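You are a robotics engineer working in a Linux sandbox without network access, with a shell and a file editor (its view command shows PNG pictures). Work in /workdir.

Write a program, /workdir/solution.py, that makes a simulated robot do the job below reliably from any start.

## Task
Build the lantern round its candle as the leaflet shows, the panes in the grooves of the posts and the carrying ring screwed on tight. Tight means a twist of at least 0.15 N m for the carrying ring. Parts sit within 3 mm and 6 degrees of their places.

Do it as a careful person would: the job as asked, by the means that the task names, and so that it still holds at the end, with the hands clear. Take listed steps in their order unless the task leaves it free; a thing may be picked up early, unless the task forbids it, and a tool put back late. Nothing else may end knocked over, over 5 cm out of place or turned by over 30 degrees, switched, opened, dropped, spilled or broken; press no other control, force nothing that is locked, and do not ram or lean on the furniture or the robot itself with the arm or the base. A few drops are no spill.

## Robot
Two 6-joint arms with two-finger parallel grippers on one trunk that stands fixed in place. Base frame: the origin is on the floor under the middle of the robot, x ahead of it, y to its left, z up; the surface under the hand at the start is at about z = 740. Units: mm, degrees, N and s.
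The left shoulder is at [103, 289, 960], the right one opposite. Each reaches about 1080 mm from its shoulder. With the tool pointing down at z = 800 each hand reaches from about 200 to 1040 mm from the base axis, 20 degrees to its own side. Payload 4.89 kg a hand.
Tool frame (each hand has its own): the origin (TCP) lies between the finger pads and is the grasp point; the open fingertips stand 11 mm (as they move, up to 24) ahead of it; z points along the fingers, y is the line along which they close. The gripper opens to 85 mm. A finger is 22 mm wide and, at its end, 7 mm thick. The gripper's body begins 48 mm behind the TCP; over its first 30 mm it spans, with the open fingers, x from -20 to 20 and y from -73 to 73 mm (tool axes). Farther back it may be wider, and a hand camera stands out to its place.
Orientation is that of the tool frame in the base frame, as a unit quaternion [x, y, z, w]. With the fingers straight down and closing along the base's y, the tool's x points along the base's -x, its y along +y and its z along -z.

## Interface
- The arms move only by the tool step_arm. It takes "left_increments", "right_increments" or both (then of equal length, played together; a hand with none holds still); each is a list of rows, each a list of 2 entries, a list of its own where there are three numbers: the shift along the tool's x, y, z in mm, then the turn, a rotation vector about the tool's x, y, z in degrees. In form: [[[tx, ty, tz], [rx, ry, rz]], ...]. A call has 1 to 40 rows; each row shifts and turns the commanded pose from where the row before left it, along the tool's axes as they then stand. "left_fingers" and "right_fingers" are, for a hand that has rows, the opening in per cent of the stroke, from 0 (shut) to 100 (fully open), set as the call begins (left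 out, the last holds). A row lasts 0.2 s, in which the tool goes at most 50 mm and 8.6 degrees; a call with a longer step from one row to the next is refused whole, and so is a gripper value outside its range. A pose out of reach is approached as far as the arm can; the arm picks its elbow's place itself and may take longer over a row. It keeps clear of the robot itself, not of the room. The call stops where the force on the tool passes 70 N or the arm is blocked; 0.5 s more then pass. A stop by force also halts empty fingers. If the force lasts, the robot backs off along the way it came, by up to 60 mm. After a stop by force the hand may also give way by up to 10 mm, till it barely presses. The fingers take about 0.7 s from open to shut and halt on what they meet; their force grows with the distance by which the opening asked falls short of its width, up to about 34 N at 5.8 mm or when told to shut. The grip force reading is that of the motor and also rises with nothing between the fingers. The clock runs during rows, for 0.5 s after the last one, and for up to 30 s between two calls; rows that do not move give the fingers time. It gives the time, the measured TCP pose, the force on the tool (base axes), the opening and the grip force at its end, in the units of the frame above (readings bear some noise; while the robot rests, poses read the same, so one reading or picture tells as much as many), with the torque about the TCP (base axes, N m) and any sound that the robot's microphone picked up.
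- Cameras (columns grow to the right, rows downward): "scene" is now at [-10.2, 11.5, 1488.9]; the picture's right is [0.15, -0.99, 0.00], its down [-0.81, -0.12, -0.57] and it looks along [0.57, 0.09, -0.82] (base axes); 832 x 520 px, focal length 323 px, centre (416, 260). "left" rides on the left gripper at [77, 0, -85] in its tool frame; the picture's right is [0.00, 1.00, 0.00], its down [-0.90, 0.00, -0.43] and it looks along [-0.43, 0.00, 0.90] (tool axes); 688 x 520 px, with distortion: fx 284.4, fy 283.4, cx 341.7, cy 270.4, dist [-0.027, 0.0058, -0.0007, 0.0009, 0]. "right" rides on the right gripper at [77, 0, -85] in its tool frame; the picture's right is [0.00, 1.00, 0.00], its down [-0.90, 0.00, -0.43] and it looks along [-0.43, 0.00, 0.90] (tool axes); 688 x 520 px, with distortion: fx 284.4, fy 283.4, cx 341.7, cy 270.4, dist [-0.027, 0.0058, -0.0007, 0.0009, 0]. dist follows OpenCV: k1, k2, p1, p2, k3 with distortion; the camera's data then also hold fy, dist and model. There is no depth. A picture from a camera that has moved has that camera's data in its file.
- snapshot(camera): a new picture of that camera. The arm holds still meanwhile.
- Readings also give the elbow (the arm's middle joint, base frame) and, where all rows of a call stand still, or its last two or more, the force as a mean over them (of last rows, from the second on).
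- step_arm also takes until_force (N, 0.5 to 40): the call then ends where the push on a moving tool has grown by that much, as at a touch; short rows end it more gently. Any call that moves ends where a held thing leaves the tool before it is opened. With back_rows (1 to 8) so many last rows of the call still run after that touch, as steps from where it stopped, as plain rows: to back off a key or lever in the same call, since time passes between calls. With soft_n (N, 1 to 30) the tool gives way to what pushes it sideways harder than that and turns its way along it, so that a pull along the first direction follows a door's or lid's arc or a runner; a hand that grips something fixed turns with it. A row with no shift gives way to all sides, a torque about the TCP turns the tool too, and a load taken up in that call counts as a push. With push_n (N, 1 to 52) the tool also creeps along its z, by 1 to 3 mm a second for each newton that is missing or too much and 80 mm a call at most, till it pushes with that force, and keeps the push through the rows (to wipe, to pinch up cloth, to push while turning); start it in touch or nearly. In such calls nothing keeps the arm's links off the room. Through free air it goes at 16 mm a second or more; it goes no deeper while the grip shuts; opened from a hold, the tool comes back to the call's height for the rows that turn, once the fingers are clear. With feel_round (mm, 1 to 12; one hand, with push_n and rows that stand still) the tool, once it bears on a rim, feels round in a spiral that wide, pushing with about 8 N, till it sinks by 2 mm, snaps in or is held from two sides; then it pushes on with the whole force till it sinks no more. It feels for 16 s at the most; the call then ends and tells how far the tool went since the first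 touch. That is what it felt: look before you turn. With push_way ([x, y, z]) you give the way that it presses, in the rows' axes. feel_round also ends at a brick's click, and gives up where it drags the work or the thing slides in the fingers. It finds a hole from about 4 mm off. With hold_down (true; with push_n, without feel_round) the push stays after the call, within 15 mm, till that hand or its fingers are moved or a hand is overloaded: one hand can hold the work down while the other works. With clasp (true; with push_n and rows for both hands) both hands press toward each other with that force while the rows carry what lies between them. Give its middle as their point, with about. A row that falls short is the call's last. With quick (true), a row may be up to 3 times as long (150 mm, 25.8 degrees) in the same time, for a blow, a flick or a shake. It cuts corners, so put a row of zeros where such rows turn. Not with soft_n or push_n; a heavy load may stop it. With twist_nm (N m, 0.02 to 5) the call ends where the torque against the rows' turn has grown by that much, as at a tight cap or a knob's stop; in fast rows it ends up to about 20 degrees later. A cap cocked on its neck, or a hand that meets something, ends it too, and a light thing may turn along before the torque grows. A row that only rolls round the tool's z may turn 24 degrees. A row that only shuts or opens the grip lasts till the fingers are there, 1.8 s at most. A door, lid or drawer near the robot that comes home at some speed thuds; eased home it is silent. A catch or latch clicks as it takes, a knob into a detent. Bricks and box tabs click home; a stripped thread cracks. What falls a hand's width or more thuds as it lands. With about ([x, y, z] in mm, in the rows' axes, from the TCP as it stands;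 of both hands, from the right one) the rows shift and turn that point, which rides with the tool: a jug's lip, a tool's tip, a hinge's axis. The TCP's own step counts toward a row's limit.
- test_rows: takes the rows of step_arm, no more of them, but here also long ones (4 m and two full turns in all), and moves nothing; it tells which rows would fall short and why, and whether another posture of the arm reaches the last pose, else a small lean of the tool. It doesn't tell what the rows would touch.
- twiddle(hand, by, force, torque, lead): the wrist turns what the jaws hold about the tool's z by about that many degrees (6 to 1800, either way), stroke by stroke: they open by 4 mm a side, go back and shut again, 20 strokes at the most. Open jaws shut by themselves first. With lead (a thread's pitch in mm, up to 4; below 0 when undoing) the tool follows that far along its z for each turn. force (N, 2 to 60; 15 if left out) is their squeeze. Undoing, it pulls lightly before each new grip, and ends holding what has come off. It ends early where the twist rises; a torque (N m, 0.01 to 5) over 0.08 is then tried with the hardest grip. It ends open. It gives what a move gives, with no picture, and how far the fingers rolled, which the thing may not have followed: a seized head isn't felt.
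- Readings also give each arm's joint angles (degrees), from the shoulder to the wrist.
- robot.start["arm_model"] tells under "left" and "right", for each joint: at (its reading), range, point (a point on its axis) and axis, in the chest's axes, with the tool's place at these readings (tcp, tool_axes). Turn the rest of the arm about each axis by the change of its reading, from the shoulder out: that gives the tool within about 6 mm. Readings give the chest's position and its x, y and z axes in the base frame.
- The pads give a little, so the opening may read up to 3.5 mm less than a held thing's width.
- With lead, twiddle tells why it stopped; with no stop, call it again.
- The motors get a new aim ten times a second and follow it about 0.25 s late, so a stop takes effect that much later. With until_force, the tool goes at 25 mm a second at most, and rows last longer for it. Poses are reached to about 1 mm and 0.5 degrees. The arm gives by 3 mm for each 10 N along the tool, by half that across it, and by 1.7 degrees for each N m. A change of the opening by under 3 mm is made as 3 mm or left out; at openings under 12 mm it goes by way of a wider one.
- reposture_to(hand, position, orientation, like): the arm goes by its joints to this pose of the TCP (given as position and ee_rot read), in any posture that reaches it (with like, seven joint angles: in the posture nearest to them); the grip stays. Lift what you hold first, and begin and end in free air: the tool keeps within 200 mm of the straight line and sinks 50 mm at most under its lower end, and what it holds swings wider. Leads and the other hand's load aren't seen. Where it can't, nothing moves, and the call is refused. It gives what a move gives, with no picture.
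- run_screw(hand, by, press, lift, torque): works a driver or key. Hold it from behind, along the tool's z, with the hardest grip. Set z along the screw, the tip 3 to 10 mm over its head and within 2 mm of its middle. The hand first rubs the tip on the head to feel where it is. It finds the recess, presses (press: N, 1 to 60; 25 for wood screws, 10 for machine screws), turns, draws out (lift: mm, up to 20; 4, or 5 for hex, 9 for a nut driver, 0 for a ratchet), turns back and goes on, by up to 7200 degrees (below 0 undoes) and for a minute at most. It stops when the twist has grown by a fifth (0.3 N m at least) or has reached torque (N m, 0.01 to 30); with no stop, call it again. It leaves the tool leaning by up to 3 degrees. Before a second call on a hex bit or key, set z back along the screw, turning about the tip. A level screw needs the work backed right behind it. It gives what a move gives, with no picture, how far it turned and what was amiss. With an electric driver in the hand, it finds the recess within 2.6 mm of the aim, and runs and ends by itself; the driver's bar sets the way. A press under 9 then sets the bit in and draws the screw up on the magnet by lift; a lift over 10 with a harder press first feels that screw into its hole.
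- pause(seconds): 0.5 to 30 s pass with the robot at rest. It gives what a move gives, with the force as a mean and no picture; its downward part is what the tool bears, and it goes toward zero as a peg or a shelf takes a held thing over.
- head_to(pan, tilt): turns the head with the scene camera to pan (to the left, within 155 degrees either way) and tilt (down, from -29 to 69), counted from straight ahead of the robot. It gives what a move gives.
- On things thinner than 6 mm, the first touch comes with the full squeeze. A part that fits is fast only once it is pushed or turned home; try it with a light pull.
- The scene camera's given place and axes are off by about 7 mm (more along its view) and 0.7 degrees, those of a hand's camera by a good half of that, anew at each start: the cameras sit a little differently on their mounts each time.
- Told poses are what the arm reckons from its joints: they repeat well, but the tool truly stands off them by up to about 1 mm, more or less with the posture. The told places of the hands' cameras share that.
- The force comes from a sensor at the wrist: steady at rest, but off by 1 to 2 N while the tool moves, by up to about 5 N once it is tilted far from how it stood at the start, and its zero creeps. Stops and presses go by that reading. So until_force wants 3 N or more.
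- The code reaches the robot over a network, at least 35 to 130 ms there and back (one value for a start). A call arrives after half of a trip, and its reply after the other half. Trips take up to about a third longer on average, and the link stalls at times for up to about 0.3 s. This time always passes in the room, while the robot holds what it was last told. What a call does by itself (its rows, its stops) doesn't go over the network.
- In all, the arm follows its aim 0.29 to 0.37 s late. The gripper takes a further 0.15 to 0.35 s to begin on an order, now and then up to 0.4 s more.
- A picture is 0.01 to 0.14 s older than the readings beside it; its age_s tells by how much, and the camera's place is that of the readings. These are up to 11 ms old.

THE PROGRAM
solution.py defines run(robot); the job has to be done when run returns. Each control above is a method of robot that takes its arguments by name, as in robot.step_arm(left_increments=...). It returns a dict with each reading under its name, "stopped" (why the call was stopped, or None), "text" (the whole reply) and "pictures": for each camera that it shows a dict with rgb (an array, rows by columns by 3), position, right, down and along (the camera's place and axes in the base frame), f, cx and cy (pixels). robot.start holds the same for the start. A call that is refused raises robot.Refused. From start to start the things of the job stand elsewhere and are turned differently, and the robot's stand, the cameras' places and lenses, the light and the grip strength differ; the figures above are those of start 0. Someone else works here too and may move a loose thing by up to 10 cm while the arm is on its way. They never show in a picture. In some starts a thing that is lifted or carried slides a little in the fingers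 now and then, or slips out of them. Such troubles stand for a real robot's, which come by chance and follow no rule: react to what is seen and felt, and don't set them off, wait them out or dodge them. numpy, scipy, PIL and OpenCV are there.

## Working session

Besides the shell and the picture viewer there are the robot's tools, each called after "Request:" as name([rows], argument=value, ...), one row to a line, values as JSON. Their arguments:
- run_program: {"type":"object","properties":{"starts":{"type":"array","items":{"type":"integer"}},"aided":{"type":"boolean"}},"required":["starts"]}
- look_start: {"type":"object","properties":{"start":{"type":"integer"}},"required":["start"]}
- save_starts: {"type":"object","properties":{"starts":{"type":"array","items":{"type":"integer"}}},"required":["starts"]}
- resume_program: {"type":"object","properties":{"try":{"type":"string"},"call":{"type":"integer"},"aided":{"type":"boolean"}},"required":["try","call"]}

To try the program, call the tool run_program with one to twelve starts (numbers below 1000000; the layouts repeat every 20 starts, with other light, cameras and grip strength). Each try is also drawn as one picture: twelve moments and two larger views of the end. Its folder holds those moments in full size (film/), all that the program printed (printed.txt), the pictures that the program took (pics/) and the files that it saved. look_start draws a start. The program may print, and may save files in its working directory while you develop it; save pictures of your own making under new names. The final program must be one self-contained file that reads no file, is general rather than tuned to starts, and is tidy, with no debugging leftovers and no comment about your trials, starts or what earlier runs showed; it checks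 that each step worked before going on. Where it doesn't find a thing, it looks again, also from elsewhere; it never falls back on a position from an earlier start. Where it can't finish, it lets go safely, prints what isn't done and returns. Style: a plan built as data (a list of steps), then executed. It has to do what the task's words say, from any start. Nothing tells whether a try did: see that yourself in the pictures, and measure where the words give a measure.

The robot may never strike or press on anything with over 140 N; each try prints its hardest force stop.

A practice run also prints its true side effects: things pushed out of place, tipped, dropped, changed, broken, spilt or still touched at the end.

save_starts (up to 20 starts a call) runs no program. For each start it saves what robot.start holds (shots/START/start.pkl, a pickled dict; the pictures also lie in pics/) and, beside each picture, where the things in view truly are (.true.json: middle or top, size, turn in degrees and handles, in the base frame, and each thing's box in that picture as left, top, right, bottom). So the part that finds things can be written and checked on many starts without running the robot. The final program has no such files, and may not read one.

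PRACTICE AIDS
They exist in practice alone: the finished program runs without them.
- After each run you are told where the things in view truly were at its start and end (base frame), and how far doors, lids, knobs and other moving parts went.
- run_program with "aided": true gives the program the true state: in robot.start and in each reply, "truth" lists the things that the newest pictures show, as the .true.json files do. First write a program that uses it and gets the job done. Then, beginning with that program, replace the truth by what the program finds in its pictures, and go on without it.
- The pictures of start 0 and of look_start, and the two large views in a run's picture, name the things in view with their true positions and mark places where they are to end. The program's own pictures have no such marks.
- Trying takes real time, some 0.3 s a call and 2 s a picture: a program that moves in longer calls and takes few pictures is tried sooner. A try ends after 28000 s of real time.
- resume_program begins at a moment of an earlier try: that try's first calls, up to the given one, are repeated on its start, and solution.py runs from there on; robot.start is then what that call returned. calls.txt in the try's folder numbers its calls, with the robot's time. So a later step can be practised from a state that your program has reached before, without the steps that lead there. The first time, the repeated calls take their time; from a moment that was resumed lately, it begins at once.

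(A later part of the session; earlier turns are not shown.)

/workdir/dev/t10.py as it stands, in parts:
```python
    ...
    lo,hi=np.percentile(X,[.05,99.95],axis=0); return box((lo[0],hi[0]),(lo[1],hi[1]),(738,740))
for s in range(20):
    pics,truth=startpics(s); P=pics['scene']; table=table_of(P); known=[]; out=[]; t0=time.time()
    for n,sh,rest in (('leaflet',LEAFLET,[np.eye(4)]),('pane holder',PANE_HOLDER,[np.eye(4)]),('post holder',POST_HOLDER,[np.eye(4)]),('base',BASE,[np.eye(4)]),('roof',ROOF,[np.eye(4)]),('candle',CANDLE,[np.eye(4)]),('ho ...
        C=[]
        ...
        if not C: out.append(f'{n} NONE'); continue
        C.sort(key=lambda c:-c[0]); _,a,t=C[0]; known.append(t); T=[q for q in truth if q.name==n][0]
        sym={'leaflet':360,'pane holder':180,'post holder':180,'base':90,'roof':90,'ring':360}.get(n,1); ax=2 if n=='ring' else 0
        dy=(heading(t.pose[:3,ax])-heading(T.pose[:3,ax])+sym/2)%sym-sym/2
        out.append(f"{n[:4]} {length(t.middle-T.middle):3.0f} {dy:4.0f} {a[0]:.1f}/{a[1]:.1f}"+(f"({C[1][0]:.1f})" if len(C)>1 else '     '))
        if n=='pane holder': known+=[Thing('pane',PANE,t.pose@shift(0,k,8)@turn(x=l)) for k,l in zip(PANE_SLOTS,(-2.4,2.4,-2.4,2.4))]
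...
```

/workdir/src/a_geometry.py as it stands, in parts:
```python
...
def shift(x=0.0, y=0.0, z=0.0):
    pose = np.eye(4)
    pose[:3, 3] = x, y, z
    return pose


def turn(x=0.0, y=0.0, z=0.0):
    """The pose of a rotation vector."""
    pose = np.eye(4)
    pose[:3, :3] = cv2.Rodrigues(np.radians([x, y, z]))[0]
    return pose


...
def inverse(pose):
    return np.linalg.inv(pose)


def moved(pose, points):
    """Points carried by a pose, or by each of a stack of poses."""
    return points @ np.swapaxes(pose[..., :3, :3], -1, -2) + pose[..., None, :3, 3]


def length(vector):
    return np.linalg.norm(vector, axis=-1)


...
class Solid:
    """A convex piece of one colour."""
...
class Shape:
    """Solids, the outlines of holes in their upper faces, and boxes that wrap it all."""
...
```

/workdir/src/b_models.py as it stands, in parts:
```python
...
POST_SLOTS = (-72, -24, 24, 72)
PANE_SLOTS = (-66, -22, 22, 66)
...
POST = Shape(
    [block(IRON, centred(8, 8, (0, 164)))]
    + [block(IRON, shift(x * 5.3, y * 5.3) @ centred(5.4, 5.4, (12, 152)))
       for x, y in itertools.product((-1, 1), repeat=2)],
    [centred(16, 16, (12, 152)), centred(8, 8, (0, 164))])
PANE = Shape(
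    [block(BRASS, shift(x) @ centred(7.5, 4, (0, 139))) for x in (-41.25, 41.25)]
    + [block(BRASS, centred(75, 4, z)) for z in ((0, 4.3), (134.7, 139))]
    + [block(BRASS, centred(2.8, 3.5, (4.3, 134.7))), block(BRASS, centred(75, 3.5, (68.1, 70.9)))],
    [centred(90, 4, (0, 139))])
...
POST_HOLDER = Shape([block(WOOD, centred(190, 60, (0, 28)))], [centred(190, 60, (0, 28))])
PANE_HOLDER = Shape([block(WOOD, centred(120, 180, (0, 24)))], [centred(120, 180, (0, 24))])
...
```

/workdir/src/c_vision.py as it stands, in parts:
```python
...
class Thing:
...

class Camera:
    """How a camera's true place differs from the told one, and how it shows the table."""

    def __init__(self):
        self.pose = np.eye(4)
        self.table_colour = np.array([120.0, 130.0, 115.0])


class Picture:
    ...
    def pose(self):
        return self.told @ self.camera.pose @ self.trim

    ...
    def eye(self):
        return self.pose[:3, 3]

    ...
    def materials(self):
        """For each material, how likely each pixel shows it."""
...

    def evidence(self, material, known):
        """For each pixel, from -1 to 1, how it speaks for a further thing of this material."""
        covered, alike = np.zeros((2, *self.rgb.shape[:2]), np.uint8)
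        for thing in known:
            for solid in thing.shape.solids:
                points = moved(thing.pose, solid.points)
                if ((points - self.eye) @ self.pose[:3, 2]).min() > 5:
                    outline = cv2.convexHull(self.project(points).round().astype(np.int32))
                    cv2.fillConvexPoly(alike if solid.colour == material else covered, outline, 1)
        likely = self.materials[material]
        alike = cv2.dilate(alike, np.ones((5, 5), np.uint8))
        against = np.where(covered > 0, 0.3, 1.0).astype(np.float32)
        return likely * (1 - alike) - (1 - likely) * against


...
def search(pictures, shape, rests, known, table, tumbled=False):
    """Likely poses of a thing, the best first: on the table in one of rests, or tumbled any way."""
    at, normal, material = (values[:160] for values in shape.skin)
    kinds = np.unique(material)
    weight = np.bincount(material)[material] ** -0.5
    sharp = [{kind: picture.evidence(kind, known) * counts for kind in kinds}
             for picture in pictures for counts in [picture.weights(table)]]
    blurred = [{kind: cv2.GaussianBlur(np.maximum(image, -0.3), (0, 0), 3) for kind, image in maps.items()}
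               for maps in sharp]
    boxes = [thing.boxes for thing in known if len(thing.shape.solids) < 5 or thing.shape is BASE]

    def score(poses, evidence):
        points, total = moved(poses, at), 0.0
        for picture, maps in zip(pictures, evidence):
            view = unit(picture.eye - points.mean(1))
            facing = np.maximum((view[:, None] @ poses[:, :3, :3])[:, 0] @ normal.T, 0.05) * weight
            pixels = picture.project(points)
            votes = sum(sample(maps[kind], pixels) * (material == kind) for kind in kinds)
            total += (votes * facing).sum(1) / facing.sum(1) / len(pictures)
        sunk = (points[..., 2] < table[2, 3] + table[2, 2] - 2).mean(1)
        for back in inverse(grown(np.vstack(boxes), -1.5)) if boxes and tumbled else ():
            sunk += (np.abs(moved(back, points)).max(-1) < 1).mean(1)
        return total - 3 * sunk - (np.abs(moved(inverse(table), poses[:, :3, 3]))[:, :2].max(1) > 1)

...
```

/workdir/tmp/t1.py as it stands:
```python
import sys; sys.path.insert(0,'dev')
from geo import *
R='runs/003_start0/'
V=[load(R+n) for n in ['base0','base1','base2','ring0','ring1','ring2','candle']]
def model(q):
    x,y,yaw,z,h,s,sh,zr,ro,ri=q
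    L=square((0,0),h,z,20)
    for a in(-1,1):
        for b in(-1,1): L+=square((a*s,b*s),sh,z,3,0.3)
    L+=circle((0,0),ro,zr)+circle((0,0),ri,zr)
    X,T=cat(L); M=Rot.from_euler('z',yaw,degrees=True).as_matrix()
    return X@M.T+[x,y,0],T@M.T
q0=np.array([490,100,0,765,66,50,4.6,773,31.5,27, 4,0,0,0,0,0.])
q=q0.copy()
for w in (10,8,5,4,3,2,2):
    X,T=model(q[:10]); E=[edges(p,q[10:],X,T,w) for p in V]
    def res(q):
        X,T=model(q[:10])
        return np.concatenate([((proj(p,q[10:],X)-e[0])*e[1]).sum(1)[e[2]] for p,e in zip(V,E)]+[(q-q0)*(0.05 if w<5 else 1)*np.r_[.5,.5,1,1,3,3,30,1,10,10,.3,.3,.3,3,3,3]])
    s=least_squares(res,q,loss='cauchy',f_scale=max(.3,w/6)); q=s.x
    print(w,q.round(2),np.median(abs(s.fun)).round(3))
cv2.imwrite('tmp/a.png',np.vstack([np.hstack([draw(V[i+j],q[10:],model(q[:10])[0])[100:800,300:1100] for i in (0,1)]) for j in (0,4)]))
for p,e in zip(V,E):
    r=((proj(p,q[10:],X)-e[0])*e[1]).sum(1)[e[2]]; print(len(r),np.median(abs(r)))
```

```bash
cd /workdir; python3 - <<'E'
s=open('src/c_vision.py').read()
s=s.replace('''    def evidence(self, material, known):
        """For each pixel, from -1 to 1, how it speaks for a further thing of this material."""''','''    def evidence(self, material, kinds, known):
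        """For each pixel, from -1 to 1, how it speaks for this material of a further thing."""''')
s=s.replace("return likely * (1 - alike) - (1 - likely) * against","return likely * (1 - alike) - (1 - 0.2 * likely - 0.8 * self.materials[kinds].sum(0)) * against")
s=s.replace("picture.evidence(kind, known)","picture.evidence(kind, kinds, known)")
s=s.replace("total += (votes * facing).sum(1) / facing.sum(1) / len(pictures)","total += 4 * (votes * facing).sum(1) / weight.sum() / len(pictures)")
s=s.replace('''class Camera:''','''def together(holder, contents):
    """The shape of a holder with the things in it."""
    things = [(inverse(holder.pose) @ thing.pose, thing.shape) for thing in (holder, *contents)]
    return Shape([Solid(solid.colour, moved(pose, solid.points)) for pose, shape in things for solid in shape.solids],
                 np.vstack([pose @ shape.boxes for pose, shape in things]), pitch=5.0)


class Camera:''')
open('src/c_vision.py','w').write(s)
s=open('dev/t10.py').read()
s=s.replace("for s in range(20):","""I=np.eye(4)
PR=together(Thing('',PANE_HOLDER,I),[Thing('pane',PANE,shift(0,k,8)@turn(x=l)) for k,l in zip(PANE_SLOTS,(-2.4,2.4,-2.4,2.4))]); QR=together(Thing('',POST_HOLDER,I),[Thing('post',POST,shift(k,0,16)) for k in POST_SLOTS])
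for s in range(20):""").replace("('pane holder',PANE_HOLDER,[np.eye(4)]),('post holder',POST_HOLDER,[np.eye(4)])","('post holder',QR,[I]),('pane holder',PR,[I])")
s=s.replace("T=[q for q in truth if q.name==n][0]","T=([q for q in truth if q.name==n]+[t])[0]").replace("length(t.middle-T.middle)","length(t.pose[:3,3]-T.pose[:3,3])")
s='\n'.join(l for l in s.split('\n') if 'known+=' not in l)
open('dev/t10.py','w').write(s)
E
python3 dev/t10.py
```

```text
 0 leaf   8    0 0.8/0.9(0.3)|post   4    2 0.9/0.8(0.7)|pane   5   -0 0.8/0.9(0.7)|base   3    1 0.9/1.0(0.9)|roof   6    0 1.0/0.7(0.7)|cand   3   -0 0.9/1.0(0.9)|hood   5    0 1.0/1.0     |ring   4    2 1.0/1.0(0.4) 5.7
 1 leaf  17    8 0.8/0.5(0.4)|post   5   -1 0.8/0.8(0.6)|pane   7   -0 0.8/0.9(0.7)|base   6   -1 0.9/0.9(0.8)|roof   7   -1 1.0/0.7(0.7)|cand   5   -0 0.9/1.0(0.8)|hood   6    0 1.0/1.0(0.9)|ring   6    1 1.0/1.0(0.3) 5.0
 2 leaf   8    2 0.8/0.6(0.2)|post   2   -0 0.9/0.9(0.7)|pane   3   -1 0.7/1.0(0.7)|base   5   -1 0.9/0.9(0.9)|roof   8   -0 1.0/0.7(0.7)|cand   4    0 0.9/1.0(0.9)|hood   7    0 1.0/1.0     |ring   6   -2 0.9/0.9(0.0) 5.2
 3 leaf  41    0 0.8/0.4(0.3)|post   5    1 0.8/0.8(0.6)|pane   5    0 0.7/0.9(0.7)|base   4    0 0.9/0.9(0.8)|roof   3    1 1.0/0.8(0.8)|cand   5    0 0.8/0.9(0.8)|hood   4   -0 1.0/1.0(1.0)|ring   3    1 1.0/1.0(0.3) 5.6
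 4 leaf   8   -1 0.8/0.8(0.3)|post   4   -1 0.8/0.7(0.5)|pane   5   -0 0.7/0.9(0.5)|base   8   -0 0.9/0.9(0.8)|roof  12    0 0.9/0.7(0.7)|cand  15   -0 0.8/1.0(0.8)|hood  11   -0 1.0/1.0(1.0)|ring   7   -1 1.0/1.0(0.6) 6.2
 5 leaf  14   -0 0.8/0.8(0.6)|post  13    1 0.9/0.9(0.7)|pane  15   -0 0.8/0.9(0.7)|base  14    0 0.9/0.9(0.9)|roof  14    1 1.0/0.7(0.6)|cand  14   -0 0.8/1.0(0.8)|hood  16   -0 1.0/1.0(1.0)|ring  15    0 1.0/1.0(0.4) 5.5
 6 leaf  24   -0 0.8/0.8(0.3)|post  16    1 0.8/0.8(0.4)|pane  21    2 0.9/0.8(0.7)|base  17    1 0.9/0.9(0.9)|roof  21    1 1.0/0.7(0.7)|cand  16   -0 0.9/1.0(0.8)|hood  18    0 1.0/1.0(1.0)|ring  18    3 1.0/1.0(0.5) 5.0
 7 leaf   0    0 0.8/0.6(0.1)|post  15   -1 0.8/0.8(0.6)|pane  15   -0 0.6/0.9(0.5)|base  12   -0 0.9/1.0(0.9)|roof  10    0 0.9/0.8(0.8)|cand  10    0 0.8/0.9(0.8)|hood  11    0 1.0/1.0(0.9)|ring  11   -1 1.0/1.0(0.5) 4.8
 8 leaf   0    0 0.7/0.5(0.4)|post  14    1 0.8/0.8     |pane  16    0 0.8/0.9(0.7)|base  12    0 0.9/1.0(0.9)|roof  12    0 1.0/0.8(0.7)|cand  10   -0 0.8/1.0(0.8)|hood  11   -0 1.0/1.0(1.0)|ring  12    2 1.0/1.0(0.5) 6.8
 9 leaf  49   -1 0.8/0.5(0.3)|post  12   -0 0.7/0.8(0.5)|pane  13   -1 0.8/0.8(0.7)|base  10   -0 0.9/1.0(0.9)|roof   3   -1 0.9/0.8(0.7)|cand   9    0 0.8/1.0(0.8)|hood   6   -0 1.0/1.0(1.0)|ring   6    0 1.0/1.0(0.5) 7.4
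10 leaf  39    0 0.8/0.5(0.4)|post   6   -0 0.7/0.7(0.2)|pane   8   -1 0.7/0.9(0.6)|base   9   -0 0.9/0.9(0.8)|roof  14   -0 1.0/0.5(0.4)|cand  16   -0 0.8/1.0(0.7)|hood  16   -0 1.0/1.0(1.0)|ring   6    1 1.0/1.0(0.4) 5.3
11 leaf  34   -0 0.8/0.7(0.4)|post  14    0 0.8/0.9(0.4)|pane  15   -0 0.8/0.9(0.7)|base  17    0 0.9/0.9(0.8)|roof  17    1 0.9/0.7(0.6)|cand  16   -0 0.9/1.0(0.9)|hood  21    0 1.0/1.0(1.0)|ring  20   -1 1.0/0.8(0.4) 5.3
12 leaf   7   -1 0.8/0.8(0.2)|post   5    0 0.8/0.8(0.6)|pane   6   -0 0.8/0.9(0.8)|base   7   -0 0.9/1.0(0.9)|roof   9    0 1.0/0.8(0.8)|cand   6    0 0.9/1.0(0.9)|hood   7   -0 1.0/1.0(1.0)|ring  18  -42 0.8/0.8(0.5) 5.4
13 leaf   3  -13 0.7/0.5(0.2)|post  10    1 0.8/1.0(0.8)|pane  15   -0 0.8/0.9(0.7)|base  11    0 0.9/0.9(0.8)|roof  11    0 1.0/0.7(0.7)|cand   8    0 0.5/1.0     |hood   9    0 1.0/1.0(1.0)|ring  14   -0 1.0/1.0(0.4) 4.5
14 leaf   9   -0 0.8/0.9(0.2)|post   5    0 0.9/0.9(0.8)|pane   7   -1 0.8/0.9(0.7)|base   7   -0 0.9/0.9(0.8)|roof   8    0 1.0/0.7(0.7)|cand   8   -0 0.9/1.0(0.9)|hood   8   -0 1.0/1.0(1.0)|ring   9   -1 0.9/0.9(0.5) 5.5
15 leaf   3   -0 0.8/0.9(0.3)|post   5    0 0.8/0.7(0.6)|pane   4   -0 0.8/0.9(0.7)|base   5    0 0.9/1.0(0.9)|roof   6   -0 1.0/0.7(0.7)|cand   6    0 0.9/1.0(0.9)|hood   6    0 1.0/0.9     |ring   6    0 1.0/1.0(0.5) 5.2
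16 leaf  25   -2 0.8/0.8(0.3)|post  26   -0 0.8/0.8(0.6)|pane  26   -0 0.6/0.9(0.5)|base  24   -0 0.9/0.9(0.8)|roof  31   -0 1.0/0.6(0.6)|cand  24    0 0.9/1.0(0.9)|hood  26   -0 1.0/1.0(1.0)|ring  25   -2 0.9/1.0(0.5) 4.9
17 leaf  39   -1 0.8/0.5(0.2)|post   7   -0 0.9/0.9(0.7)|pane   9   -1 0.7/0.9(0.7)|base   7   -1 0.9/1.0(0.9)|roof   4   -1 1.0/0.7(0.7)|cand   4    0 0.7/1.0(0.7)|hood   5   -0 1.0/1.0     |ring   4   -3 0.9/0.9(0.5) 5.4
18 leaf   0    0 0.8/0.5(0.2)|post  13    0 0.8/0.8(0.6)|pane  14   -0 0.8/0.9(0.7)|base  13    0 0.9/0.9(0.9)|roof  12    0 1.0/0.7(0.7)|cand  13    0 0.9/1.0(0.9)|hood  12   -0 1.0/1.0(1.0)|ring  12   -1 1.0/0.9(0.5) 6.5
19 leaf  15    2 0.8/0.8(0.2)|post  11   -1 0.8/0.9(0.8)|pane  13   -1 0.6/0.9(0.6)|base  14   -1 0.9/0.9(0.8)|roof  17   -0 1.0/0.9(0.8)|cand  16    0 0.8/1.0(0.4)|hood  13    0 1.0/1.0(1.0)|ring  15   -2 0.9/0.9(0.5) 6.5
```

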